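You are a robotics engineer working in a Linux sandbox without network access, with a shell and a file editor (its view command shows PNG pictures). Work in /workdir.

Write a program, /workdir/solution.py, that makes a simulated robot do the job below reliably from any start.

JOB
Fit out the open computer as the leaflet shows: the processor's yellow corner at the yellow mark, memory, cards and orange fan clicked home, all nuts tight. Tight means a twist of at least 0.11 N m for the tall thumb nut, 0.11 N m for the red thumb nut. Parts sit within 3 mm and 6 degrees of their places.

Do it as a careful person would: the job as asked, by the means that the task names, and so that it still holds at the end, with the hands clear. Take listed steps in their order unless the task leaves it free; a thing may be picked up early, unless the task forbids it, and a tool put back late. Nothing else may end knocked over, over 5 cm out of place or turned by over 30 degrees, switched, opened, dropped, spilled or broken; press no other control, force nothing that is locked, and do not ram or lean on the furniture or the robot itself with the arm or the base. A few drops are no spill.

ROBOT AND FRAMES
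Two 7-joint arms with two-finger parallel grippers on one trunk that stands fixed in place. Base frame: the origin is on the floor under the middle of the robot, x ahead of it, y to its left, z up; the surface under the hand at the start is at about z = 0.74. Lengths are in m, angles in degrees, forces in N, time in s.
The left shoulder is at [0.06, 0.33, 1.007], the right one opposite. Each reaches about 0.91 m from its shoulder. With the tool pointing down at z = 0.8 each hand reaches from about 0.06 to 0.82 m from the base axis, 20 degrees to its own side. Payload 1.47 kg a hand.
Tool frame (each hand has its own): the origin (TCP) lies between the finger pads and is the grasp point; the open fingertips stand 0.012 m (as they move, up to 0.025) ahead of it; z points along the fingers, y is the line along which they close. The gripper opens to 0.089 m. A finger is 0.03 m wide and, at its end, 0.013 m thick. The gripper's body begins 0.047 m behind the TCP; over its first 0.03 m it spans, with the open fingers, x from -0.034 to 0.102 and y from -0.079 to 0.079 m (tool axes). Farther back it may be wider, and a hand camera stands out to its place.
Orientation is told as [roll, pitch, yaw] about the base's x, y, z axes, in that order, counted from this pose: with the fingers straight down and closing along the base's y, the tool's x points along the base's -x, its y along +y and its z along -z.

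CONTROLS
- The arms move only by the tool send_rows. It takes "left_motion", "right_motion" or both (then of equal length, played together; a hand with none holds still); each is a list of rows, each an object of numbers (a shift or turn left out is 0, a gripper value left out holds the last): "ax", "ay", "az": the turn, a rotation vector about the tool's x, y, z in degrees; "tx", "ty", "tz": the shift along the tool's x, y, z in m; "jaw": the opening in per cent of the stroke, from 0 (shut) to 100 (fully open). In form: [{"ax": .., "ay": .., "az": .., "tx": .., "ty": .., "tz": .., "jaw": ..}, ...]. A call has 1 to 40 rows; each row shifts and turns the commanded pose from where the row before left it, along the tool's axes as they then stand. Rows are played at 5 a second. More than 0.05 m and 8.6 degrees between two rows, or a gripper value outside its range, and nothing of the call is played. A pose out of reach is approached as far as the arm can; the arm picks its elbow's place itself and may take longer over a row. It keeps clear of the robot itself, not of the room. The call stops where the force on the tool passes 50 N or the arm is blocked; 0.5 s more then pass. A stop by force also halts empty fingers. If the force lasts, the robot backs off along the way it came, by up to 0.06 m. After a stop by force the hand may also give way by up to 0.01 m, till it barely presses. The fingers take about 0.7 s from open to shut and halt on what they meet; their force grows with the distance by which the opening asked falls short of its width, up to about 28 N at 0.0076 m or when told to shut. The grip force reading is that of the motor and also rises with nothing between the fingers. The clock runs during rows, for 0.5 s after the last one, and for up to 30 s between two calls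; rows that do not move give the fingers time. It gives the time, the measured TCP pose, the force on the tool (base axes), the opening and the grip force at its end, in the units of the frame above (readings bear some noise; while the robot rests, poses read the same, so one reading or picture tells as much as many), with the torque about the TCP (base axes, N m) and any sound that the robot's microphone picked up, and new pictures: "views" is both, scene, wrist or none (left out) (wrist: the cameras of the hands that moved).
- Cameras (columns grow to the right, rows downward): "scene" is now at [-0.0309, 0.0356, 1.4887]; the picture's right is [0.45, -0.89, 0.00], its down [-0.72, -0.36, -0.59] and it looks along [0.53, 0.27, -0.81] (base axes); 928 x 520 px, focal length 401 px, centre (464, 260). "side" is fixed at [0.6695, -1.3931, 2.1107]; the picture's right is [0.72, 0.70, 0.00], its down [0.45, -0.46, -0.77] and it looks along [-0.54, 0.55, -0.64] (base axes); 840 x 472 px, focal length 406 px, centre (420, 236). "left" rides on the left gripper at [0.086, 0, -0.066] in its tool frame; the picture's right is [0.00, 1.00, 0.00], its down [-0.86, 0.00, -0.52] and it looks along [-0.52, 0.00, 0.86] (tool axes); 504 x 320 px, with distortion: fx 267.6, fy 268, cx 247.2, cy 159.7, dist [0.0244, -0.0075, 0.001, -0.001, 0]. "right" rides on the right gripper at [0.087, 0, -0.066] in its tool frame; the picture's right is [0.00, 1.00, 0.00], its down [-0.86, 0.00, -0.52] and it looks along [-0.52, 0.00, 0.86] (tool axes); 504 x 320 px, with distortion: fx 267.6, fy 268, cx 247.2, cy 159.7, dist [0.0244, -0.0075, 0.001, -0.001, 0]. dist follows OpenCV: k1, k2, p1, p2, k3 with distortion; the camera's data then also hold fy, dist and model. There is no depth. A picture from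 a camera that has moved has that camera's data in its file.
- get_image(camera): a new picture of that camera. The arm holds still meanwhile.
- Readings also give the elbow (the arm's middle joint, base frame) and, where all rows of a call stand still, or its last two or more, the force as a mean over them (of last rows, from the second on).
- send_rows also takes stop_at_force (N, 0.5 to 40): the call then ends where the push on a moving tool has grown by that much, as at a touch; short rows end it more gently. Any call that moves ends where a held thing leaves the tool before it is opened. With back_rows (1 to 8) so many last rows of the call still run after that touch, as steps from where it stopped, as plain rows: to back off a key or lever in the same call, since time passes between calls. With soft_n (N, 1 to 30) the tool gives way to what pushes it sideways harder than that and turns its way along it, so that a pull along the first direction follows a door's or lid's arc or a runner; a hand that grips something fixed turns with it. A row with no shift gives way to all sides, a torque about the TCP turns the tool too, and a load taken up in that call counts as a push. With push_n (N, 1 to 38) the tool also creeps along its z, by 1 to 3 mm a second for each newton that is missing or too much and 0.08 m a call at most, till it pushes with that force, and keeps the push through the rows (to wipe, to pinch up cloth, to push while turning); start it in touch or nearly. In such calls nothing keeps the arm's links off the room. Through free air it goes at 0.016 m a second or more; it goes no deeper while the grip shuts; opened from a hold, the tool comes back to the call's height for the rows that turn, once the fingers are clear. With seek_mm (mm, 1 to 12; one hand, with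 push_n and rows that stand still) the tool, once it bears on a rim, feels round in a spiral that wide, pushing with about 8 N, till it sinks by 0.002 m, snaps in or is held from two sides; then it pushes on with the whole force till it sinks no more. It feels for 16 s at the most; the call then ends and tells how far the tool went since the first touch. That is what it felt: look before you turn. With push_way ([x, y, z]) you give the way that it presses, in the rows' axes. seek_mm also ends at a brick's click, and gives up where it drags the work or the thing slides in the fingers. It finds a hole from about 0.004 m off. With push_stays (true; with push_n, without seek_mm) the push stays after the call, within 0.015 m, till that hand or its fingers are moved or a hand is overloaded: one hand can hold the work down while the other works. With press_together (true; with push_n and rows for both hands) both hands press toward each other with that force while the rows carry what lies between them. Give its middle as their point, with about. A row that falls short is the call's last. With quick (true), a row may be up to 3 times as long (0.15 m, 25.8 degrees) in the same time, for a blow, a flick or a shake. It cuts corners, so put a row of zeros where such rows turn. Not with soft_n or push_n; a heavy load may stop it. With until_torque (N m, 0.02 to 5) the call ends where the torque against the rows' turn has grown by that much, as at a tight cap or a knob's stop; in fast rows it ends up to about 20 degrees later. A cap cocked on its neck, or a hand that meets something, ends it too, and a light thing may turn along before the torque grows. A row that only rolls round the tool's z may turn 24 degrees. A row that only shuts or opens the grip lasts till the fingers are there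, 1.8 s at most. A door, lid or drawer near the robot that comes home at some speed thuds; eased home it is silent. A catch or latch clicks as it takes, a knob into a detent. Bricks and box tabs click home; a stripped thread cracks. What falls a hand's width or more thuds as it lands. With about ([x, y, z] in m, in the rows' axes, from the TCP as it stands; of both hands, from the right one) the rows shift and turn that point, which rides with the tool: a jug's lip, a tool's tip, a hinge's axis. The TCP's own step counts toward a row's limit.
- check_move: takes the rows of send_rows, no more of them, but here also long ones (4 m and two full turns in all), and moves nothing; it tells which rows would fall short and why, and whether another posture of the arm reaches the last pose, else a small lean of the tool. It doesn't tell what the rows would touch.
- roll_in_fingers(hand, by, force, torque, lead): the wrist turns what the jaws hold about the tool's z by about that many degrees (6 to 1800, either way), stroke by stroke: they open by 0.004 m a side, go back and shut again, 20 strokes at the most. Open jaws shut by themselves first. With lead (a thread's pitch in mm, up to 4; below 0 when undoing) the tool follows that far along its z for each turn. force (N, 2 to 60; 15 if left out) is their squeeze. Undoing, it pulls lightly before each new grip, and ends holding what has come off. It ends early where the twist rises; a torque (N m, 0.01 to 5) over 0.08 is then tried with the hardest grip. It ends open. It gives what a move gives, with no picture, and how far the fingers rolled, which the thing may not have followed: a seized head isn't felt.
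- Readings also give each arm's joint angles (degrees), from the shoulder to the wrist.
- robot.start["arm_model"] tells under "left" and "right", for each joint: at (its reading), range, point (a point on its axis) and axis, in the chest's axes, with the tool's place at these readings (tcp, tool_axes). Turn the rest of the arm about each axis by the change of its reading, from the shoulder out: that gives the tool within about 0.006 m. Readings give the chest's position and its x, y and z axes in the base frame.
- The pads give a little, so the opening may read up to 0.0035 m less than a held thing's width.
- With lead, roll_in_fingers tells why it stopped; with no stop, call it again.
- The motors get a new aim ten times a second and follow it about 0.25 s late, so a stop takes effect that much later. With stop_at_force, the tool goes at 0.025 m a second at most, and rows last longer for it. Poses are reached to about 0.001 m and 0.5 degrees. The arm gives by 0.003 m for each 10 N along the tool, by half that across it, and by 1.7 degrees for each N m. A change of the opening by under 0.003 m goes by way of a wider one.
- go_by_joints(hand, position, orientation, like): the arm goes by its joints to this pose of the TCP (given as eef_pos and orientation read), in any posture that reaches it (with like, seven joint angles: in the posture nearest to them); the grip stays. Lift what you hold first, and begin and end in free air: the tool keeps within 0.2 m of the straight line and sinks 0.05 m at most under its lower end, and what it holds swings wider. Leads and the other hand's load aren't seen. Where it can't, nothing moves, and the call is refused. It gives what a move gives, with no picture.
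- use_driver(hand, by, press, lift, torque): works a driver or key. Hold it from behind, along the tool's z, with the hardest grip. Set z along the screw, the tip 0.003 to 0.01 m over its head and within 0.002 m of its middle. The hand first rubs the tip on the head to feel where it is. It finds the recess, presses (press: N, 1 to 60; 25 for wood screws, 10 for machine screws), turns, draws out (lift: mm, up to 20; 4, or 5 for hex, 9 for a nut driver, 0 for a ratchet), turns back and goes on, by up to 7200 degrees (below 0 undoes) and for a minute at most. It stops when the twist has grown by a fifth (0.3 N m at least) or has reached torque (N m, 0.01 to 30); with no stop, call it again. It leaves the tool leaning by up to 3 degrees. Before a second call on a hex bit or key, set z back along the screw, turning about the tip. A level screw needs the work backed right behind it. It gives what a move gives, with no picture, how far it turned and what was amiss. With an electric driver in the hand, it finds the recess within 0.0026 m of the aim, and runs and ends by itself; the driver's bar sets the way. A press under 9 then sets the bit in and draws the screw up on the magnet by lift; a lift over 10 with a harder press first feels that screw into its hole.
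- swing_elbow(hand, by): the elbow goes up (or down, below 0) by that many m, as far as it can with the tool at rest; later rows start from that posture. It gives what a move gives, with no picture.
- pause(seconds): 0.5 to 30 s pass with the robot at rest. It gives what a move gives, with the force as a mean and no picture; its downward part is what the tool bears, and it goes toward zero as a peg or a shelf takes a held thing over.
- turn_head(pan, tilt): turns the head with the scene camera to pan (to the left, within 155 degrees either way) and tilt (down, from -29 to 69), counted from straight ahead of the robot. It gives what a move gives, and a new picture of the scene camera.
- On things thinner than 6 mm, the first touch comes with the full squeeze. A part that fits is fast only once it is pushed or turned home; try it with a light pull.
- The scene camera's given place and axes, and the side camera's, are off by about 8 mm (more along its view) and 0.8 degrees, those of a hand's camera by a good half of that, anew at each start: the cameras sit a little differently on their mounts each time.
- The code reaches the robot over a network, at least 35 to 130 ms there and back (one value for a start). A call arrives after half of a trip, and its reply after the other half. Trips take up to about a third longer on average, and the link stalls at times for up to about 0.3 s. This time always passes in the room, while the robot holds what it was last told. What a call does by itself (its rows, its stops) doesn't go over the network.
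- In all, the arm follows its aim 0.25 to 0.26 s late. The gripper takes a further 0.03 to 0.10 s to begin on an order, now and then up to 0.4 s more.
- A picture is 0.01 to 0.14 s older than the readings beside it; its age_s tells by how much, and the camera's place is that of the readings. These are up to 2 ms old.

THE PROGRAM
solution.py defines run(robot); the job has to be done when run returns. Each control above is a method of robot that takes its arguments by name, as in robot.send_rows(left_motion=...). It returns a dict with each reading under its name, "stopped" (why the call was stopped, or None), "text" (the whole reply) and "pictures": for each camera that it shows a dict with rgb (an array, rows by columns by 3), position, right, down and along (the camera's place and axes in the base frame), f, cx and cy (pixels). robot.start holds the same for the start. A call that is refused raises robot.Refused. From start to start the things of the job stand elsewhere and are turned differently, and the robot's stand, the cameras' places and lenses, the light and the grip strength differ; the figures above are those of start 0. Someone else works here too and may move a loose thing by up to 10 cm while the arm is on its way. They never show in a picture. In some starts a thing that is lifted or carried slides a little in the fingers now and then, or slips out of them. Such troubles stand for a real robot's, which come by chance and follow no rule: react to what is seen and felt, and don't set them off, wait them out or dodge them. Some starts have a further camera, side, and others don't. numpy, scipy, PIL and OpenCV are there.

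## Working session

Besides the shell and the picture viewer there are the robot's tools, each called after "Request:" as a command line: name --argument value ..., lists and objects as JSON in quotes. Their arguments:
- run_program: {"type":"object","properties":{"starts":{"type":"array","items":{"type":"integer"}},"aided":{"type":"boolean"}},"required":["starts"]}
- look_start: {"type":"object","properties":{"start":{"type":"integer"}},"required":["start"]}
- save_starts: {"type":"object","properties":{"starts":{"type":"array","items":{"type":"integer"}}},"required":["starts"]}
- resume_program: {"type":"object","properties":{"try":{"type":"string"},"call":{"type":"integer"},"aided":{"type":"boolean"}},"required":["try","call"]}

Start 0 reads:
time_s: 0.0
left_eef_pos: [0.4399, 0.4646, 1.0165]
left_orientation: [0.0, 0.1, 0.0]
left_force: [1.3, 1.0, 0.2]
left_ft_torque: [0.0, -0.01, 0.01]
left_width: 0.0887
left_finger_force: 0.0
left_joint angles: [-67.3, -19.6, 42.0, 123.2, 13.6, 72.1, 148.7]
left_elbow: [0.0673, 0.2608, 1.2939]
right_eef_pos: [0.4603, 0.0417, 1.043]
right_orientation: [-0.1, 0.0, 0.0]
right_force: [-0.2, -0.1, -0.4]
right_ft_torque: [-0.01, 0.02, -0.03]
right_width: 0.0888
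right_finger_force: 0.1
right_joint angles: [37.5, 13.6, 6.2, 87.6, -1.5, 78.9, -136.2]
right_elbow: [0.1507, -0.2535, 1.2801]
chest position: [0.001, -0.0, 1.0066]
chest axes: [[1.0, 0.0004, 0.0], [-0.0004, 1.0, 0.0], [0.0, 0.0, 1.0]]
head pan, tilt: [26.7, 53.8]
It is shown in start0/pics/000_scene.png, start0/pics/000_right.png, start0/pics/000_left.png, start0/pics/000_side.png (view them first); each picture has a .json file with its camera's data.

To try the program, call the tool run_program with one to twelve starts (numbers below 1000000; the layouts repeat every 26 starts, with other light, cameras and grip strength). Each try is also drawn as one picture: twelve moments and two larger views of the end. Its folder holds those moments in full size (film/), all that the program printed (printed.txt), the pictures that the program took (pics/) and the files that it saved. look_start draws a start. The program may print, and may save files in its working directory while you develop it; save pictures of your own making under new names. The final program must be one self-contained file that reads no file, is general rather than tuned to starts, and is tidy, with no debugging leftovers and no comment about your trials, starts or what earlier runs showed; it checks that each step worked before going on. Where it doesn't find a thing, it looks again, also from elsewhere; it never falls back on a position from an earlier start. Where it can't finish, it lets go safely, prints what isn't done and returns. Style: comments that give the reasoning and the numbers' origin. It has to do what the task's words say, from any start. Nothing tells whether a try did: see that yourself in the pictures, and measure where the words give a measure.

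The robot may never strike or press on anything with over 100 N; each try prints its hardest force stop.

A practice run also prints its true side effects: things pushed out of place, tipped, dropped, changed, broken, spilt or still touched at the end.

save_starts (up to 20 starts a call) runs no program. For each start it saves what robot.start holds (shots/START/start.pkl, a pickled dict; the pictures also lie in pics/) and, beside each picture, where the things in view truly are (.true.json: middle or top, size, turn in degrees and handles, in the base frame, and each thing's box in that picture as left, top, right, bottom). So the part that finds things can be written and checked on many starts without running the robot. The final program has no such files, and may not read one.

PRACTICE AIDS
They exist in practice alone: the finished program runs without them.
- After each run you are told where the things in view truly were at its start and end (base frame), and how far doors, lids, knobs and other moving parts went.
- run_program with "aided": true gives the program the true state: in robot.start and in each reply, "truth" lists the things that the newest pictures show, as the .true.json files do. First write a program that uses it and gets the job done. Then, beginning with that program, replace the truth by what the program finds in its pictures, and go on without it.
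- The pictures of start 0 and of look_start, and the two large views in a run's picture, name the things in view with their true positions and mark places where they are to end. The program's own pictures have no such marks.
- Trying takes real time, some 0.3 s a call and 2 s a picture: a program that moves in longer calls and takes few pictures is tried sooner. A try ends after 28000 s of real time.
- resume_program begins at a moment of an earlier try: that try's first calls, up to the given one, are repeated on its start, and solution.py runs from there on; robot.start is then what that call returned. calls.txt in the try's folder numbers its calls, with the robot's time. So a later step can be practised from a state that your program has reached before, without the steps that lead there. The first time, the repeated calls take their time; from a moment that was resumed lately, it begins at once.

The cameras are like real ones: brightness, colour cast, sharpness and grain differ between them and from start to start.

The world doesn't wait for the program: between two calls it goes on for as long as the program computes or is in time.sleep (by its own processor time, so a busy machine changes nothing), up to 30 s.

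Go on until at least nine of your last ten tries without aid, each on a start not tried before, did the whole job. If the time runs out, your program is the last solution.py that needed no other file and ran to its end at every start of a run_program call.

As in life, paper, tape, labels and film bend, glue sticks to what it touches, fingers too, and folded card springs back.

```bash
cd /workdir; ls -laR . | head -60; nproc; free -g; python3 -c "import numpy, scipy, cv2, PIL; print(numpy.__version__, scipy.__version__, cv2.__version__, PIL.__version__)"; python3 --version
```

```text
.:
total 16
drwxr-xr-x  4 agent agent 4096 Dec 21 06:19 .
drwxr-xr-x 22 root  root  4096 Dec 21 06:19 ..
drwxr-xr-x  2 agent agent 4096 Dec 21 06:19 pics
drwxr-xr-x  3 agent agent 4096 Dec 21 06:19 start0

./pics:
total 8
drwxr-xr-x 2 agent agent 4096 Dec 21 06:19 .
drwxr-xr-x 4 agent agent 4096 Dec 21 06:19 ..

./start0:
total 12
drwxr-xr-x 3 agent agent 4096 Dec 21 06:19 .
drwxr-xr-x 4 agent agent 4096 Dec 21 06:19 ..
drwxr-xr-x 2 agent agent 4096 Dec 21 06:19 pics

./start0/pics:
total 1732
drwxr-xr-x 2 agent agent   4096 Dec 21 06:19 .
drwxr-xr-x 3 agent agent   4096 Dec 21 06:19 ..
-rw-r--r-- 1 agent agent    272 Jan  1  1970 000_left.json
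-rw-r--r-- 1 agent agent 242775 Jan  1  1970 000_left.png
-rw-r--r-- 1 agent agent    270 Jan  1  1970 000_right.json
-rw-r--r-- 1 agent agent 207441 Jan  1  1970 000_right.png
-rw-r--r-- 1 agent agent    198 Jan  1  1970 000_scene.json
-rw-r--r-- 1 agent agent 720917 Jan  1  1970 000_scene.png
-rw-r--r-- 1 agent agent    198 Jan  1  1970 000_side.json
-rw-r--r-- 1 agent agent 568756 Jan  1  1970 000_side.png
2
               total        used        free      shared  buff/cache   available
Mem:               3           0           3           0           0           3
Swap:              0           0           0
2.3.5 1.16.1 4.12.0 12.3.0
Python 3.13.15
```

View /workdir/start0/pics/000_scene.png

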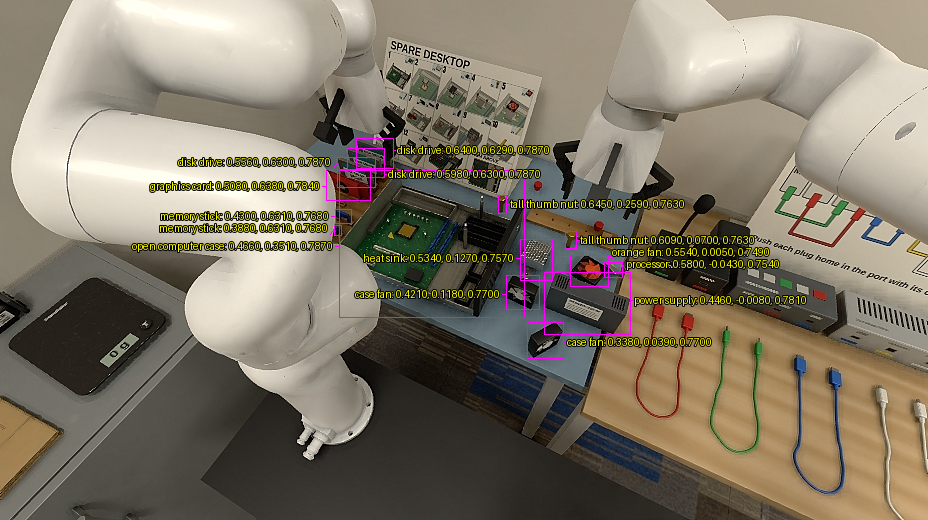

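View /workdir/start0/pics/000_right.png

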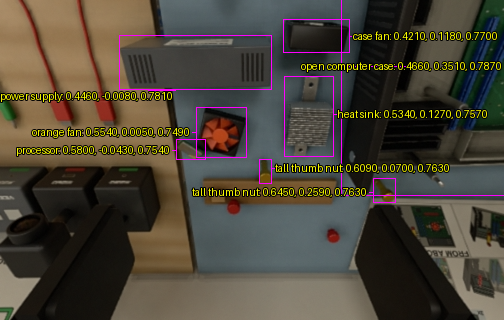

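View /workdir/start0/pics/000_left.png

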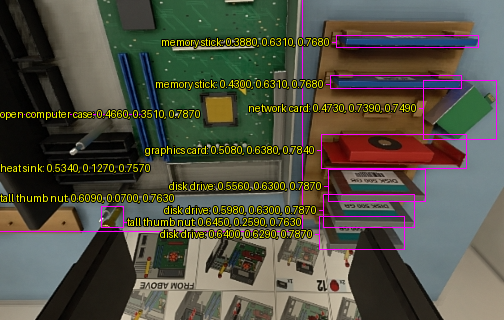

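View /workdir/start0/pics/000_side.png

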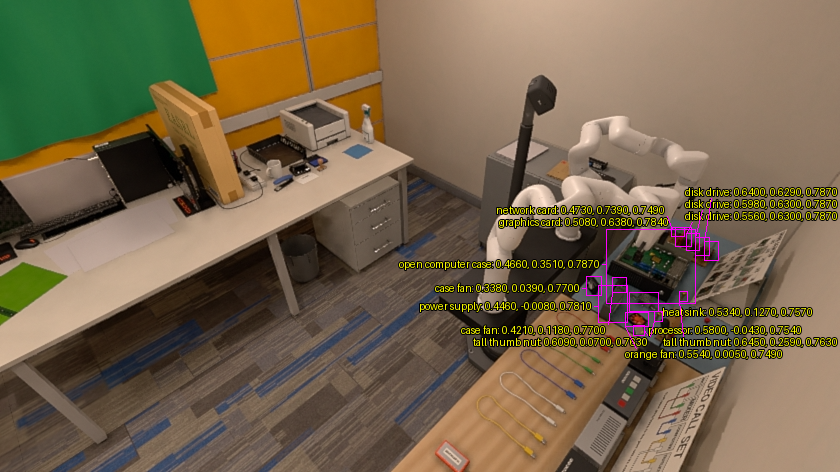

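Request:
save_starts --starts '[0,1,2,3,4,5,6,7,8,9,10,11,12,13,14,15,16,17,18,19]'

```text
shots/0: start.pkl, pics/000_scene.true.json, pics/000_right.true.json, pics/000_left.true.json, pics/000_side.true.json
shots/1: start.pkl, pics/000_scene.true.json, pics/000_right.true.json, pics/000_left.true.json, pics/000_side.true.json
shots/2: start.pkl, pics/000_scene.true.json, pics/000_right.true.json, pics/000_left.true.json, pics/000_side.true.json
shots/3: start.pkl, pics/000_scene.true.json, pics/000_right.true.json, pics/000_left.true.json, pics/000_side.true.json
shots/4: start.pkl, pics/000_scene.true.json, pics/000_right.true.json, pics/000_left.true.json, pics/000_side.true.json
shots/5: start.pkl, pics/000_scene.true.json, pics/000_right.true.json, pics/000_left.true.json, pics/000_side.true.json
shots/6: start.pkl, pics/000_scene.true.json, pics/000_right.true.json, pics/000_left.true.json, pics/000_side.true.json
shots/7: start.pkl, pics/000_scene.true.json, pics/000_right.true.json, pics/000_left.true.json, pics/000_side.true.json
shots/8: start.pkl, pics/000_scene.true.json, pics/000_right.true.json, pics/000_left.true.json, pics/000_side.true.json
shots/9: start.pkl, pics/000_scene.true.json, pics/000_right.true.json, pics/000_left.true.json, pics/000_side.true.json
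shots/10: start.pkl, pics/000_scene.true.json, pics/000_right.true.json, pics/000_left.true.json, pics/000_side.true.json
shots/11: start.pkl, pics/000_scene.true.json, pics/000_right.true.json, pics/000_left.true.json, pics/000_side.true.json
shots/12: start.pkl, pics/000_scene.true.json, pics/000_right.true.json, pics/000_left.true.json, pics/000_side.true.json
shots/13: start.pkl, pics/000_scene.true.json, pics/000_right.true.json, pics/000_left.true.json, pics/000_side.true.json
shots/14: start.pkl, pics/000_scene.true.json, pics/000_right.true.json, pics/000_left.true.json, pics/000_side.true.json
shots/15: start.pkl, pics/000_scene.true.json, pics/000_right.true.json, pics/000_left.true.json, pics/000_side.true.json
shots/16: start.pkl, pics/000_scene.true.json, pics/000_right.true.json, pics/000_left.true.json, pics/000_side.true.json
shots/17: start.pkl, pics/000_scene.true.json, pics/000_right.true.json, pics/000_left.true.json, pics/000_side.true.json
shots/18: start.pkl, pics/000_scene.true.json, pics/000_right.true.json, pics/000_left.true.json, pics/000_side.true.json
shots/19: start.pkl, pics/000_scene.true.json, pics/000_right.true.json, pics/000_left.true.json, pics/000_side.true.json
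```

```bash
cd /workdir; cat start0/pics/*.json; ls -R shots | head -40
```

```text
{"position": [0.3554, 0.4649, 1.0813], "right": [-0.0003, 1.0, 0.0001], "down": [0.8563, 0.0003, 0.5164], "along": [0.5164, 0.0002, -0.8563], "f": 267.6, "cx": 247.2, "cy": 159.7, "fy": 268.0, "dist": [0.0244, -0.0075, 0.001, -0.001, 0], "model": "radial", "age_s": 0.029}{"position": [0.3728, 0.0414, 1.11], "right": [-0.0002, 1.0, 0.001], "down": [0.8558, -0.0003, 0.5173], "along": [0.5173, 0.0009, -0.8558], "f": 267.6, "cx": 247.2, "cy": 159.7, "fy": 268.0, "dist": [0.0244, -0.0075, 0.001, -0.001, 0], "model": "radial", "age_s": 0.024}{"position": [-0.0309, 0.0356, 1.4887], "right": [0.4491, -0.8935, 0.0], "down": [-0.7207, -0.3623, -0.591], "along": [0.5281, 0.2655, -0.8066], "f": 401.4, "cx": 464.0, "cy": 260.0, "age_s": 0.038}{"position": [0.6695, -1.3931, 2.1107], "right": [0.7153, 0.6988, 0.0], "down": [0.4471, -0.4576, -0.7686], "along": [-0.5371, 0.5498, -0.6398], "f": 405.6, "cx": 420.0, "cy": 236.0, "age_s": 0.047}shots:
0
1
10
11
12
13
14
15
16
17
18
19
2
3
4
5
6
7
8
9

shots/0:
pics
start.pkl

shots/0/pics:
000_left.json
000_left.png
000_left.true.json
000_right.json
000_right.png
000_right.true.json
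000_scene.json
000_scene.png
000_scene.true.json
000_side.json
000_side.png
000_side.true.json
```

Request:
save_starts --starts '[20,21,22,23,24,25]'

```text
shots/20: start.pkl, pics/000_scene.true.json, pics/000_right.true.json, pics/000_left.true.json, pics/000_side.true.json
shots/21: start.pkl, pics/000_scene.true.json, pics/000_right.true.json, pics/000_left.true.json, pics/000_side.true.json
shots/22: start.pkl, pics/000_scene.true.json, pics/000_right.true.json, pics/000_left.true.json, pics/000_side.true.json
shots/23: start.pkl, pics/000_scene.true.json, pics/000_right.true.json, pics/000_left.true.json, pics/000_side.true.json
shots/24: start.pkl, pics/000_scene.true.json, pics/000_right.true.json, pics/000_left.true.json, pics/000_side.true.json
shots/25: start.pkl, pics/000_scene.true.json, pics/000_right.true.json, pics/000_left.true.json, pics/000_side.true.json
```

```bash
cd /workdir; cat shots/0/pics/000_scene.true.json; echo; python3 -c "
import pickle
d=pickle.load(open('shots/0/start.pkl','rb'))
for k,v in d.items():
    if k=='pictures':
        for c,p in v.items(): print(c,{a:(b if a!='rgb' else b.shape) for a,b in p.items()})
    else: print(k,':',v)
"
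```

```text
{"time_s": 0.0, "things": [{"name": "open computer case", "centre": [0.466, 0.351, 0.787], "size": [0.331, 0.27, 0.094], "yaw": -88.0, "tilt": 0, "foot_top_z": [0.74, 0.834], "box": [339, 170, 524, 317]}, {"name": "processor", "centre": [0.58, -0.043, 0.754], "size": [0.038, 0.038, 0.005], "yaw": 142.0, "tilt": 39, "foot_top_z": [0.74, 0.767], "box": [604, 262, 622, 277]}, {"name": "heat sink", "centre": [0.534, 0.127, 0.757], "size": [0.12, 0.054, 0.035], "yaw": -2.0, "tilt": 0, "foot_top_z": [0.74, 0.775], "box": [520, 239, 552, 280]}, {"name": "disk drive", "centre": [0.556, 0.63, 0.787], "size": [0.1, 0.01, 0.07], "yaw": -90.0, "tilt": 0, "foot_top_z": [0.752, 0.822], "box": [337, 157, 375, 187]}, {"name": "disk drive", "centre": [0.598, 0.63, 0.787], "size": [0.1, 0.01, 0.07], "yaw": -90.0, "tilt": 0, "foot_top_z": [0.752, 0.822], "box": [347, 148, 384, 177]}, {"name": "disk drive", "centre": [0.64, 0.629, 0.787], "size": [0.1, 0.01, 0.07], "yaw": -90.0, "tilt": 0, "foot_top_z": [0.752, 0.822], "box": [356, 138, 393, 168]}, {"name": "case fan", "centre": [0.421, 0.118, 0.77], "size": [0.025, 0.06, 0.06], "yaw": -3.0, "tilt": 0, "foot_top_z": [0.74, 0.8], "box": [506, 275, 539, 309]}, {"name": "case fan", "centre": [0.338, 0.039, 0.77], "size": [0.025, 0.06, 0.06], "yaw": 56.0, "tilt": 0, "foot_top_z": [0.74, 0.8], "box": [527, 322, 563, 358]}, {"name": "power supply", "centre": [0.446, -0.008, 0.781], "size": [0.15, 0.04, 0.082], "yaw": 91.0, "tilt": 0, "foot_top_z": [0.74, 0.821], "box": [544, 272, 630, 334]}, {"name": "tall thumb nut", "centre": [0.645, 0.259, 0.763], "size": [0.018, 0.018, 0.047], "yaw": 115.0, "tilt": 0, "foot_top_z": [0.74, 0.787], "box": [498, 195, 506, 213]}, {"name": "tall thumb nut", "centre": [0.609, 0.07, 0.763], "size": [0.018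, 0.018, 0.047], "yaw": 130.0, "tilt": 0, "foot_top_z": [0.74, 0.787], "box": [565, 231, 576, 248]}, {"name": "orange fan", "centre": [0.554, 0.005, 0.749], "size": [0.06, 0.06, 0.019], "yaw": -106.0, "tilt": 0, "foot_top_z": [0.74, 0.759], "box": [570, 255, 608, 286]}, {"name": "memory stick", "centre": [0.388, 0.631, 0.768], "size": [0.006, 0.133, 0.033], "yaw": 0.0, "tilt": 0, "foot_top_z": [0.752, 0.785], "box": [334, 225, 341, 235]}, {"name": "memory stick", "centre": [0.43, 0.631, 0.768], "size": [0.006, 0.133, 0.033], "yaw": 0.0, "tilt": 0, "foot_top_z": [0.752, 0.785], "box": [335, 209, 351, 223]}, {"name": "graphics card", "centre": [0.508, 0.638, 0.784], "size": [0.146, 0.017, 0.064], "yaw": -91.0, "tilt": 0, "foot_top_z": [0.752, 0.816], "box": [326, 169, 370, 200]}, {"name": "network card", "centre": [0.473, 0.739, 0.749], "size": [0.073, 0.017, 0.064], "yaw": 58.0, "tilt": 90, "foot_top_z": [0.728, 0.769]}]}
stopped : None
text : time_s: 0.0
left_eef_pos: [0.4399, 0.4646, 1.0165]
left_orientation: [0.0, 0.1, 0.0]
left_force: [1.3, 1.0, 0.2]
left_ft_torque: [0.0, -0.01, 0.01]
left_width: 0.0887
left_finger_force: 0.0
left_joint angles: [-67.3, -19.6, 42.0, 123.2, 13.6, 72.1, 148.7]
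left_elbow: [0.0673, 0.2608, 1.2939]
right_eef_pos: [0.4603, 0.0417, 1.043]
right_orientation: [-0.1, 0.0, 0.0]
right_force: [-0.2, -0.1, -0.4]
right_ft_torque: [-0.01, 0.02, -0.03]
right_width: 0.0888
right_finger_force: 0.1
right_joint angles: [37.5, 13.6, 6.2, 87.6, -1.5, 78.9, -136.2]
right_elbow: [0.1507, -0.2535, 1.2801]
chest position: [0.001, -0.0, 1.0066]
chest axes: [[1.0, 0.0004, 0.0], [-0.0004, 1.0, 0.0], [0.0, 0.0, 1.0]]
head pan, tilt: [26.7, 53.8]
time_s : 0.0
left_eef_pos : [0.4399, 0.4646, 1.0165]
left_orientation : [0.0, 0.1, 0.0]
left_force : [1.3, 1.0, 0.2]
left_ft_torque : [0.0, -0.01, 0.01]
left_width : 0.0887
left_finger_force : 0.0
left_joint angles : [-67.3, -19.6, 42.0, 123.2, 13.6, 72.1, 148.7]
left_elbow : [0.0673, 0.2608, 1.2939]
right_eef_pos : [0.4603, 0.0417, 1.043]
right_orientation : [-0.1, 0.0, 0.0]
right_force : [-0.2, -0.1, -0.4]
right_ft_torque : [-0.01, 0.02, -0.03]
right_width : 0.0888
right_finger_force : 0.1
right_joint angles : [37.5, 13.6, 6.2, 87.6, -1.5, 78.9, -136.2]
right_elbow : [0.1507, -0.2535, 1.2801]
chest position : [0.001, -0.0, 1.0066]
chest axes : [[1.0, 0.0004, 0.0], [-0.0004, 1.0, 0.0], [0.0, 0.0, 1.0]]
head pan, tilt : [26.7, 53.8]
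scene {'position': array([-0.0309,  0.0356,  1.4887]), 'right': array([ 0.4491, -0.8935,  0.    ]), 'down': array([-0.7207, -0.3623, -0.591 ]), 'along': array([ 0.5281,  0.2655, -0.8066]), 'f': 401.4, 'cx': 464.0, 'cy': 260.0, 'age_s': 0.038, 'rgb': (520, 928, 3)}
right {'position': array([0.3728, 0.0414, 1.11  ]), 'right': array([-2.e-04,  1.e+00,  1.e-03]), 'down': array([ 8.558e-01, -3.000e-04,  5.173e-01]), 'along': array([ 0.5173,  0.0009, -0.8558]), 'f': 267.6, 'cx': 247.2, 'cy': 159.7, 'fy': 268.0, 'dist': array([ 0.0244, -0.0075,  0.001 , -0.001 ,  0.    ]), 'model': 'radial', 'age_s': 0.024, 'rgb': (320, 504, 3)}
left {'position': array([0.3554, 0.4649, 1.0813]), 'right': array([-3.e-04,  1.e+00,  1.e-04]), 'down': array([8.563e-01, 3.000e-04, 5.164e-01]), 'along': array([ 5.164e-01,  2.000e-04, -8.563e-01]), 'f': 267.6, 'cx': 247.2, 'cy': 159.7, 'fy': 268.0, 'dist': array([ 0.0244, -0.0075,  0.001 , -0.001 ,  0.    ]), 'model': 'radial', 'age_s': 0.029, 'rgb': (320, 504, 3)}
side {'position': array([ 0.6695, -1.3931,  2.1107]), 'right': array([0.7153, 0.6988, 0.    ]), 'down': array([ 0.4471, -0.4576, -0.7686]), 'along': array([-0.5371,  0.5498, -0.6398]), 'f': 405.6, 'cx': 420.0, 'cy': 236.0, 'age_s': 0.047, 'rgb': (472, 840, 3)}
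```

```bash
cd /workdir; python3 -c "
import json,glob,pickle
for s in range(26):
    th={}
    for f in sorted(glob.glob(f'shots/{s}/pics/*.true.json')):
        for t in json.load(open(f))['things']:
            th[(t['name'],tuple(t['centre']))]=t
    d=pickle.load(open(f'shots/{s}/start.pkl','rb'))
    print('== start',s,d['left_eef_pos'],d['right_eef_pos'],d['head pan, tilt'],d['chest position'], list(d['pictures']))
    if s<5:
      for k in sorted(th):
        t=th[k]; print('  ',t['name'],t['centre'],t['size'],t['yaw'],t['tilt'],t['foot_top_z'],{a:b for a,b in t.items() if a not in ('name','centre','size','yaw','tilt','foot_top_z','box')})
"
```

```text
== start 0 [0.4399, 0.4646, 1.0165] [0.4603, 0.0417, 1.043] [26.7, 53.8] [0.001, -0.0, 1.0066] ['scene', 'right', 'left', 'side']
   case fan [0.338, 0.039, 0.77] [0.025, 0.06, 0.06] 56.0 0 [0.74, 0.8] {}
   case fan [0.421, 0.118, 0.77] [0.025, 0.06, 0.06] -3.0 0 [0.74, 0.8] {}
   disk drive [0.556, 0.63, 0.787] [0.1, 0.01, 0.07] -90.0 0 [0.752, 0.822] {}
   disk drive [0.598, 0.63, 0.787] [0.1, 0.01, 0.07] -90.0 0 [0.752, 0.822] {}
   disk drive [0.64, 0.629, 0.787] [0.1, 0.01, 0.07] -90.0 0 [0.752, 0.822] {}
   graphics card [0.508, 0.638, 0.784] [0.146, 0.017, 0.064] -91.0 0 [0.752, 0.816] {}
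   heat sink [0.534, 0.127, 0.757] [0.12, 0.054, 0.035] -2.0 0 [0.74, 0.775] {}
   memory stick [0.388, 0.631, 0.768] [0.006, 0.133, 0.033] 0.0 0 [0.752, 0.785] {}
   memory stick [0.43, 0.631, 0.768] [0.006, 0.133, 0.033] 0.0 0 [0.752, 0.785] {}
   network card [0.473, 0.739, 0.749] [0.073, 0.017, 0.064] 58.0 90 [0.728, 0.769] {}
   open computer case [0.466, 0.351, 0.787] [0.331, 0.27, 0.094] -88.0 0 [0.74, 0.834] {}
   orange fan [0.554, 0.005, 0.749] [0.06, 0.06, 0.019] -106.0 0 [0.74, 0.759] {}
   power supply [0.446, -0.008, 0.781] [0.15, 0.04, 0.082] 91.0 0 [0.74, 0.821] {}
   processor [0.58, -0.043, 0.754] [0.038, 0.038, 0.005] 142.0 39 [0.74, 0.767] {}
   tall thumb nut [0.609, 0.07, 0.763] [0.018, 0.018, 0.047] 130.0 0 [0.74, 0.787] {}
   tall thumb nut [0.645, 0.259, 0.763] [0.018, 0.018, 0.047] 115.0 0 [0.74, 0.787] {}
== start 1 [0.4105, 0.4913, 1.0235] [0.4628, 0.011, 1.058] [24.5, 52.1] [-0.001, -0.0003, 1.0068] ['scene', 'right', 'left', 'side']
   case fan [0.412, 0.088, 0.77] [0.025, 0.06, 0.06] -72.0 0 [0.74, 0.8] {}
   case fan [0.426, -0.021, 0.77] [0.025, 0.06, 0.06] -74.0 0 [0.74, 0.8] {}
   clamp bar [0.383, 0.603, 0.745] [0.12, 0.018, 0.01] -90.0 0 [0.74, 0.75] {}
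   disk drive [0.608, 0.58, 0.787] [0.1, 0.01, 0.07] -91.0 0 [0.752, 0.822] {}
   disk drive [0.65, 0.579, 0.787] [0.1, 0.01, 0.07] -91.0 0 [0.752, 0.822] {}
   disk drive [0.692, 0.578, 0.787] [0.1, 0.01, 0.07] -91.0 0 [0.752, 0.822] {}
   graphics card [0.582, 0.707, 0.748] [0.146, 0.017, 0.064] 180.0 90 [0.739, 0.757] {}
   heat sink [0.553, 0.072, 0.757] [0.12, 0.054, 0.035] 12.0 0 [0.74, 0.775] {}
   memory stick [0.44, 0.584, 0.768] [0.006, 0.133, 0.033] -1.0 0 [0.752, 0.785] {}
   memory stick [0.482, 0.583, 0.768] [0.006, 0.133, 0.033] -1.0 0 [0.752, 0.785] {}
   open computer case [0.526, 0.3, 0.787] [0.331, 0.27, 0.094] -92.0 0 [0.74, 0.834] {}
   orange fan [0.612, -0.05, 0.749] [0.06, 0.06, 0.019] -94.0 0 [0.74, 0.759] {}
   power supply [0.527, -0.096, 0.781] [0.15, 0.04, 0.082] 98.0 0 [0.74, 0.821] {}
   processor [0.678, -0.01, 0.748] [0.038, 0.038, 0.005] 95.0 16 [0.74, 0.756] {}
   tall thumb nut [0.664, 0.092, 0.763] [0.018, 0.018, 0.047] 115.0 0 [0.74, 0.787] {}
   tall thumb nut [0.666, 0.041, 0.763] [0.018, 0.018, 0.047] 26.0 0 [0.74, 0.787] {}Traceback (most recent call last):
  File "<string>", line 9, in <module>
    print('== start',s,d['left_eef_pos'],d['right_eef_pos'],d['head pan, tilt'],d['chest position'], list(d['pictures']))
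                                                            ~^^^^^^^^^^^^^^^^^^
KeyError: 'head pan, tilt'
```

```bash
cd /workdir; mkdir -p tmp; python3 -c "
import pickle,cv2,numpy as np
ims=[]
for s in range(12):
    d=pickle.load(open(f'shots/{s}/start.pkl','rb'))
    im=d['pictures']['scene']['rgb'][:,:,::-1]
    h,w=im.shape[:2]
    im=im[:400,w//2-250:w//2+250].copy()
    cv2.putText(im,str(s),(5,25),0,1,(0,255,255),2)
    ims.append(im)
cv2.imwrite('tmp/a.png',np.vstack([np.hstack(ims[i*4:i*4+4]) for i in range(3)]))
d=pickle.load(open(f'shots/0/start.pkl','rb'))
cv2.imwrite('tmp/b.png',cv2.resize(d['pictures']['scene']['rgb'][20:380,300:660,::-1],None,fx=3.5,fy=3.5,interpolation=cv2.INTER_CUBIC))
"
```

```text
(no output)
```

```bash
cd /workdir; python3 -c "
import json,glob,pickle
for s in range(26):
    th={}
    for f in sorted(glob.glob(f'shots/{s}/pics/*.true.json')):
        for t in json.load(open(f))['things']:
            th[(t['name'],tuple(t['centre']))]=t
    d=pickle.load(open(f'shots/{s}/start.pkl','rb'))
    print('== start',s,d['left_eef_pos'],d['right_eef_pos'],d.get('head pan, tilt'),d['chest position'], list(d['pictures']))
    if 1<s<6:
      for k in sorted(th):
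        t=th[k]; print('  ',t['name'],t['centre'],t['size'],t['yaw'],t['tilt'],t['foot_top_z'],{a:b for a,b in t.items() if a not in ('name','centre','size','yaw','tilt','foot_top_z','box')})
"
```

```text
== start 0 [0.4399, 0.4646, 1.0165] [0.4603, 0.0417, 1.043] [26.7, 53.8] [0.001, -0.0, 1.0066] ['scene', 'right', 'left', 'side']
== start 1 [0.4105, 0.4913, 1.0235] [0.4628, 0.011, 1.058] [24.5, 52.1] [-0.001, -0.0003, 1.0068] ['scene', 'right', 'left', 'side']
== start 2 [0.4507, 0.4913, 1.0186] [0.4625, 0.019, 1.1018] None [-0.0005, -0.0013, 1.0054] ['scene', 'right', 'left', 'side']
   case fan [0.442, 0.06, 0.77] [0.025, 0.06, 0.06] 24.0 0 [0.74, 0.8] {}
   case fan [0.52, 0.026, 0.77] [0.025, 0.06, 0.06] -6.0 0 [0.74, 0.8] {}
   clamp bar [0.435, 0.585, 0.745] [0.12, 0.018, 0.01] 96.0 0 [0.74, 0.75] {}
   disk drive [0.672, 0.597, 0.787] [0.1, 0.01, 0.07] -85.0 0 [0.752, 0.822] {}
   disk drive [0.713, 0.6, 0.787] [0.1, 0.01, 0.07] -85.0 0 [0.752, 0.822] {}
   disk drive [0.755, 0.604, 0.787] [0.1, 0.01, 0.07] -85.0 0 [0.752, 0.822] {}
   graphics card [0.622, 0.601, 0.784] [0.146, 0.017, 0.064] -85.0 0 [0.752, 0.816] {}
   heat sink [0.623, 0.063, 0.757] [0.12, 0.054, 0.035] -4.0 0 [0.74, 0.775] {}
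   memory stick [0.504, 0.584, 0.768] [0.006, 0.133, 0.033] 5.0 0 [0.752, 0.785] {}
   memory stick [0.546, 0.587, 0.768] [0.006, 0.133, 0.033] 5.0 0 [0.752, 0.785] {}
   open computer case [0.57, 0.279, 0.787] [0.331, 0.27, 0.094] -90.0 0 [0.74, 0.834] {}
   orange fan [0.63, -0.031, 0.749] [0.06, 0.06, 0.019] -137.0 0 [0.74, 0.759] {}
   power supply [0.461, -0.07, 0.781] [0.15, 0.04, 0.082] 96.0 0 [0.74, 0.821] {}
   processor [0.657, -0.027, 0.761] [0.038, 0.038, 0.005] 115.0 0 [0.759, 0.763] {}
   tall thumb nut [0.748, 0.131, 0.773] [0.018, 0.018, 0.047] 35.0 0 [0.75, 0.797] {}
   tall thumb nut [0.877, -0.01, 0.763] [0.018, 0.018, 0.047] 26.0 0 [0.74, 0.787] {}
== start 3 [0.3873, 0.5101, 1.0733] [0.4593, 0.0486, 1.019] None [-0.0, 0.0004, 1.007] ['scene', 'right', 'left', 'side']
   case fan [0.33, 0.028, 0.77] [0.025, 0.06, 0.06] 112.0 0 [0.74, 0.8] {}
   case fan [0.424, 0.006, 0.77] [0.025, 0.06, 0.06] -148.0 0 [0.74, 0.8] {}
   clamp bar [0.353, 0.573, 0.745] [0.12, 0.018, 0.01] -94.0 0 [0.74, 0.75] {}
   disk drive [0.572, 0.547, 0.787] [0.1, 0.01, 0.07] -89.0 0 [0.752, 0.822] {}
   disk drive [0.614, 0.548, 0.787] [0.1, 0.01, 0.07] -89.0 0 [0.752, 0.822] {}
   disk drive [0.656, 0.549, 0.787] [0.1, 0.01, 0.07] -89.0 0 [0.752, 0.822] {}
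   graphics card [0.523, 0.554, 0.784] [0.146, 0.017, 0.064] -89.0 0 [0.752, 0.816] {}
   heat sink [0.568, 0.025, 0.757] [0.12, 0.054, 0.035] -10.0 0 [0.74, 0.775] {}
   memory stick [0.404, 0.544, 0.768] [0.006, 0.133, 0.033] 1.0 0 [0.752, 0.785] {}
   memory stick [0.446, 0.545, 0.768] [0.006, 0.133, 0.033] 1.0 0 [0.752, 0.785] {}
   open computer case [0.481, 0.249, 0.787] [0.331, 0.27, 0.094] -88.0 0 [0.74, 0.834] {}
   orange fan [0.539, -0.093, 0.749] [0.06, 0.06, 0.019] 157.0 0 [0.74, 0.759] {}
   power supply [0.414, -0.156, 0.781] [0.15, 0.04, 0.082] -134.0 0 [0.74, 0.821] {}
   processor [0.675, -0.151, 0.742] [0.038, 0.038, 0.005] -42.0 0 [0.74, 0.744] {}
   tall thumb nut [0.655, 0.214, 0.763] [0.018, 0.018, 0.047] -16.0 0 [0.74, 0.787] {}
   tall thumb nut [0.709, -0.011, 0.773] [0.018, 0.018, 0.047] -97.0 0 [0.75, 0.797] {}
== start 4 [0.364, 0.4318, 1.0901] [0.3905, 0.0323, 1.0916] None [0.0002, 0.0008, 1.0072] ['scene', 'right', 'left', 'side']
   case fan [0.342, -0.04, 0.77] [0.025, 0.06, 0.06] -93.0 0 [0.74, 0.8] {}
   case fan [0.355, 0.019, 0.77] [0.025, 0.06, 0.06] -81.0 0 [0.74, 0.8] {}
   clamp bar [0.334, 0.557, 0.745] [0.12, 0.018, 0.01] -101.0 0 [0.74, 0.75] {}
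   disk drive [0.561, 0.546, 0.787] [0.1, 0.01, 0.07] -95.0 0 [0.752, 0.822] {}
   disk drive [0.603, 0.543, 0.787] [0.1, 0.01, 0.07] -95.0 0 [0.752, 0.822] {}
   disk drive [0.645, 0.539, 0.787] [0.1, 0.01, 0.07] -95.0 0 [0.752, 0.822] {}
   graphics card [0.564, 0.674, 0.748] [0.146, 0.017, 0.064] -162.0 90 [0.739, 0.757] {}
   heat sink [0.537, 0.02, 0.757] [0.12, 0.054, 0.035] -9.0 0 [0.74, 0.775] {}
   memory stick [0.394, 0.56, 0.768] [0.006, 0.133, 0.033] -5.0 0 [0.752, 0.785] {}
   memory stick [0.436, 0.557, 0.768] [0.006, 0.133, 0.033] -5.0 0 [0.752, 0.785] {}
   open computer case [0.464, 0.252, 0.787] [0.331, 0.27, 0.094] -95.0 0 [0.74, 0.834] {}
   orange fan [0.563, -0.075, 0.749] [0.06, 0.06, 0.019] -86.0 0 [0.74, 0.759] {}
   power supply [0.448, -0.147, 0.781] [0.15, 0.04, 0.082] -66.0 0 [0.74, 0.821] {}
   processor [0.584, -0.115, 0.754] [0.038, 0.038, 0.005] -171.0 39 [0.74, 0.767] {}
   tall thumb nut [0.644, 0.141, 0.763] [0.018, 0.018, 0.047] 72.0 0 [0.74, 0.787] {}
   tall thumb nut [0.646, -0.021, 0.773] [0.018, 0.018, 0.047] 85.0 0 [0.75, 0.797] {}
== start 5 [0.1861, 0.7097, 1.0187] [0.4629, 0.0197, 1.0713] [19.1, 55.9] [0.0002, 0.0005, 1.0068] ['scene', 'right', 'left', 'side']
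   case fan [0.284, 0.025, 0.77] [0.025, 0.06, 0.06] -8.0 0 [0.74, 0.8] {}
   case fan [0.371, 0.091, 0.77] [0.025, 0.06, 0.06] 100.0 0 [0.74, 0.8] {}
   clamp bar [0.283, 0.571, 0.745] [0.12, 0.018, 0.01] -92.0 0 [0.74, 0.75] {}
   disk drive [0.525, 0.623, 0.787] [0.1, 0.01, 0.07] -89.0 0 [0.752, 0.822] {}
   disk drive [0.567, 0.624, 0.787] [0.1, 0.01, 0.07] -89.0 0 [0.752, 0.822] {}
   disk drive [0.609, 0.625, 0.787] [0.1, 0.01, 0.07] -89.0 0 [0.752, 0.822] {}
   graphics card [0.476, 0.629, 0.784] [0.146, 0.017, 0.064] -89.0 0 [0.752, 0.816] {}
   heat sink [0.446, -0.007, 0.757] [0.12, 0.054, 0.035] 0.0 0 [0.74, 0.775] {}
   memory stick [0.357, 0.619, 0.768] [0.006, 0.133, 0.033] 1.0 0 [0.752, 0.785] {}
   memory stick [0.399, 0.62, 0.768] [0.006, 0.133, 0.033] 1.0 0 [0.752, 0.785] {}
   open computer case [0.425, 0.289, 0.787] [0.331, 0.27, 0.094] -90.0 0 [0.74, 0.834] {}
   orange fan [0.523, -0.098, 0.749] [0.06, 0.06, 0.019] 120.0 0 [0.74, 0.759] {}
   power supply [0.376, -0.073, 0.781] [0.15, 0.04, 0.082] -1.0 0 [0.74, 0.821] {}
   processor [0.65, -0.079, 0.749] [0.038, 0.038, 0.005] -162.0 18 [0.74, 0.759] {}
   tall thumb nut [0.495, 0.091, 0.763] [0.018, 0.018, 0.047] -96.0 0 [0.74, 0.787] {}
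   tall thumb nut [0.709, 0.138, 0.763] [0.018, 0.018, 0.047] -37.0 0 [0.74, 0.787] {}
== start 6 [0.4028, 0.4982, 1.1063] [0.4635, -0.0131, 1.0516] None [0.0, 0.0002, 1.0058] ['scene', 'right', 'left', 'side']
== start 7 [0.3417, 0.3131, 1.1172] [0.4612, -0.0281, 1.115] None [-0.0003, 0.0003, 1.0064] ['scene', 'right', 'left', 'side']
== start 8 [0.3824, 0.5138, 1.1128] [0.4625, 0.0212, 1.0879] None [-0.0006, 0.0011, 1.0074] ['scene', 'right', 'left', 'side']
== start 9 [0.3494, 0.4055, 1.1007] [0.3878, 0.0539, 1.0778] [21.7, 52.2] [0.0001, 0.0004, 1.0067] ['scene', 'right', 'left', 'side']
== start 10 [0.3669, 0.5557, 1.068] [0.3908, 0.0154, 1.1173] None [-0.0008, 0.0006, 1.0076] ['scene', 'right', 'left', 'side']
== start 11 [0.4422, 0.4672, 1.025] [0.3884, 0.0481, 1.0903] None [0.0007, 0.0, 1.0072] ['scene', 'right', 'left', 'side']
== start 12 [0.3428, 0.4844, 1.1196] [0.4631, 0.0142, 1.0993] None [-0.0007, 0.0012, 1.0073] ['scene', 'right', 'left', 'side']
== start 13 [0.3757, 0.519, 1.071] [0.4569, 0.073, 1.035] None [0.0006, 0.0007, 1.0069] ['scene', 'right', 'left', 'side']
== start 14 [0.4013, 0.5331, 1.119] [0.3895, 0.0374, 1.0674] None [0.0004, 0.0006, 1.0066] ['scene', 'right', 'left', 'side']
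== start 15 [0.419, 0.4067, 1.0504] [0.461, 0.0339, 1.0144] None [0.0001, 0.0001, 1.0065] ['scene', 'right', 'left', 'side']
== start 16 [0.4081, 0.4366, 1.03] [0.3905, 0.0219, 1.1157] None [-0.0004, -0.0003, 1.0067] ['scene', 'right', 'left', 'side']
== start 17 [0.4235, 0.5, 1.0934] [0.4994, 0.0305, 1.0386] None [0.0001, 0.0008, 1.0071] ['scene', 'right', 'left', 'side']
== start 18 [0.4217, 0.4554, 1.0684] [0.4625, 0.0266, 1.0097] None [0.0001, -0.0005, 1.0071] ['scene', 'right', 'left', 'side']
== start 19 [0.1869, 0.711, 1.0861] [0.3906, 0.0285, 1.0534] None [0.001, 0.0003, 1.0066] ['scene', 'right', 'left', 'side']
== start 20 [0.4047, 0.4964, 1.0695] [0.5097, 0.0332, 1.0246] None [-0.0002, 0.0004, 1.007] ['scene', 'right', 'left', 'side']
== start 21 [0.4189, 0.408, 1.1095] [0.4615, -0.0164, 1.1018] None [-0.0001, -0.0006, 1.0076] ['scene', 'right', 'left', 'side']
== start 22 [0.3834, 0.4951, 1.1079] [0.3905, 0.0345, 1.108] None [-0.0003, -0.0003, 1.0066] ['scene', 'right', 'left', 'side']
== start 23 [0.4091, 0.494, 1.0801] [0.3864, 0.0704, 1.0928] [22.6, 50.5] [-0.0005, -0.0, 1.0057] ['scene', 'right', 'left', 'side']
== start 24 [0.1858, 0.7092, 1.1116] [0.4606, 0.0432, 1.0233] [41.1, 55.4] [0.0008, -0.0004, 1.007] ['scene', 'right', 'left', 'side']
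== start 25 [0.3503, 0.4037, 1.1182] [0.3868, 0.0563, 1.0722] None [-0.0001, 0.0005, 1.0073] ['scene', 'right', 'left', 'side']
```

View /workdir/tmp/a.png

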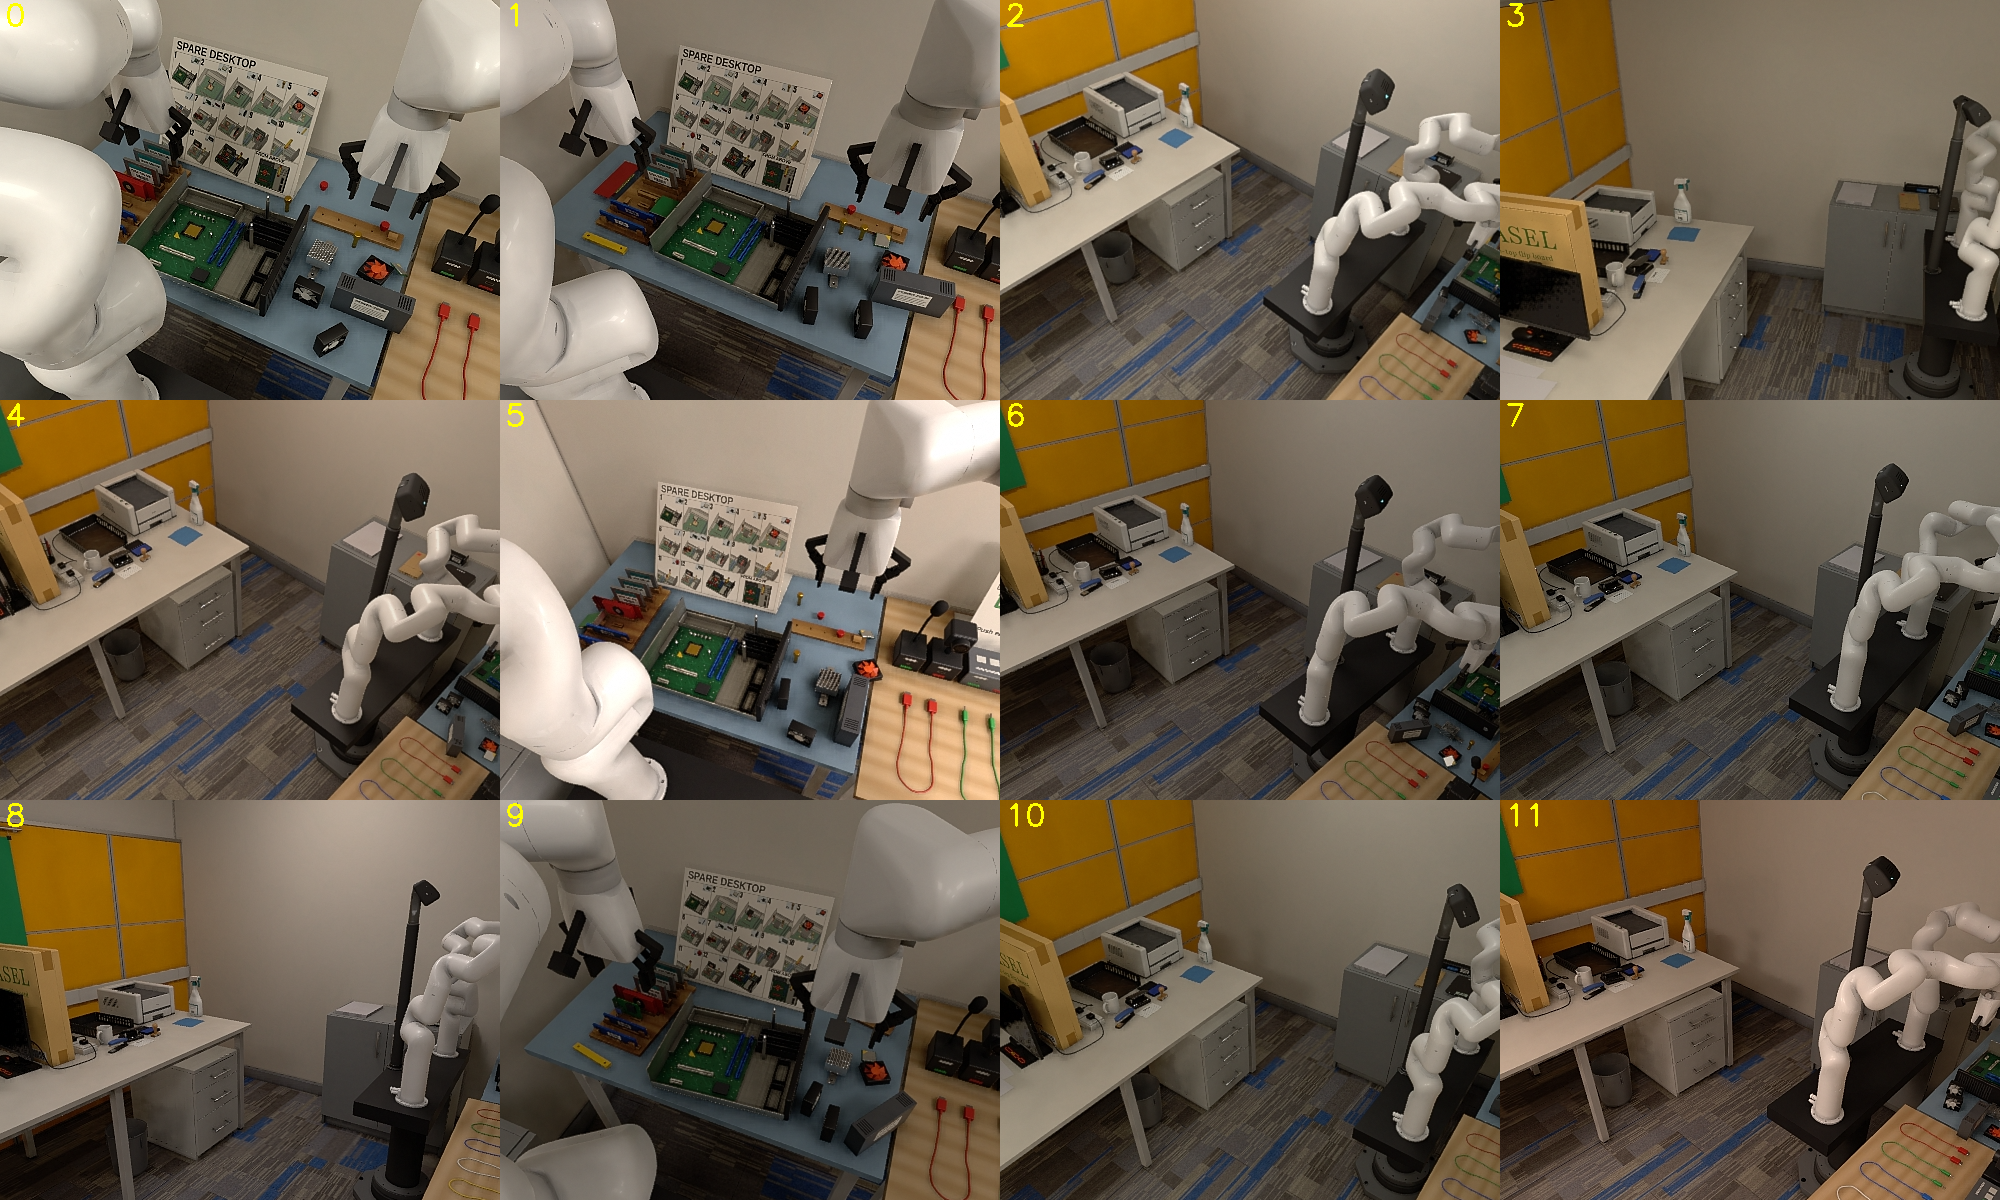

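View /workdir/tmp/b.png

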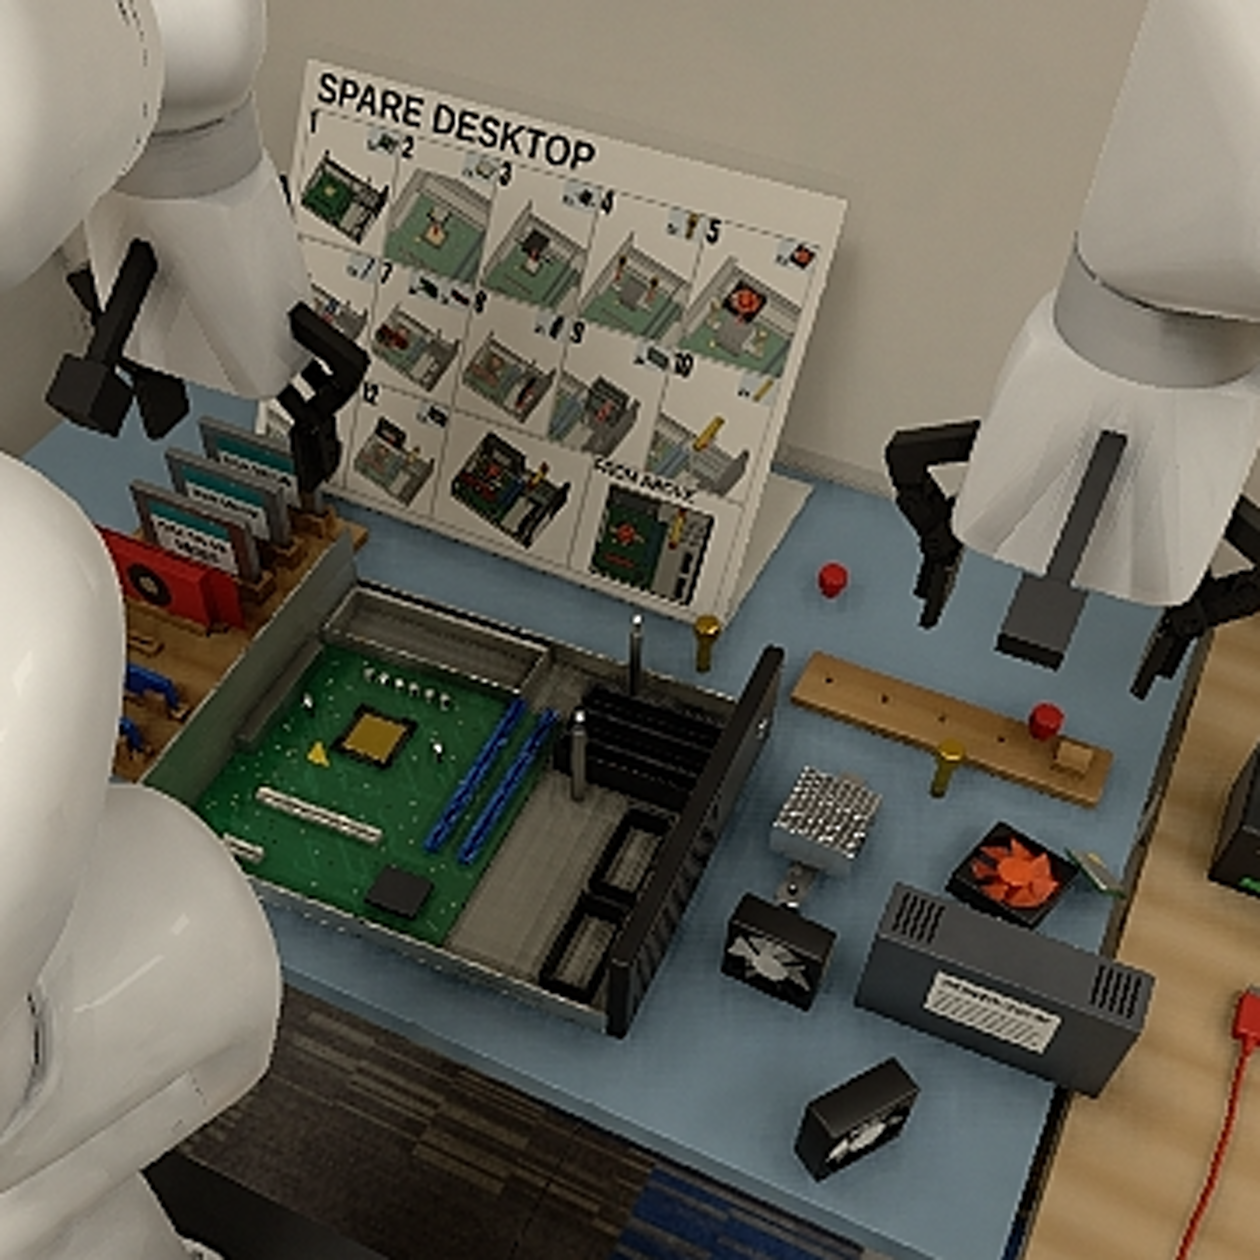

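Request:
look_start --start 5

```text
time_s: 0.0
left_eef_pos: [0.1861, 0.7097, 1.0187]
left_orientation: [0.1, 0.0, 0.1]
left_force: [0.3, -0.5, 0.9]
left_ft_torque: [-0.01, 0.04, 0.02]
left_width: 0.089
left_finger_force: 0.0
left_joint angles: [-79.7, -15.0, 7.2, 123.8, 2.0, 71.2, 106.7]
left_elbow: [0.0608, 0.3032, 1.3057]
right_eef_pos: [0.4629, 0.0197, 1.0713]
right_orientation: [0.0, 0.0, 0.0]
right_force: [0.7, -0.4, 0.1]
right_ft_torque: [0.01, 0.02, 0.0]
right_width: 0.0888
right_finger_force: 0.1
right_joint angles: [34.0, 11.1, 8.1, 86.4, -1.6, 82.6, -137.9]
right_elbow: [0.1461, -0.2643, 1.284]
chest position: [0.0002, 0.0005, 1.0068]
chest axes: [[1.0, 0.0, 0.0], [0.0, 1.0, 0.0], [0.0, 0.0, 1.0]]
head pan, tilt: [19.1, 55.9]
pictures: runs/003_start5/pics/000_scene.png, runs/003_start5/pics/000_right.png, runs/003_start5/pics/000_left.png, runs/003_start5/pics/000_side.png
```

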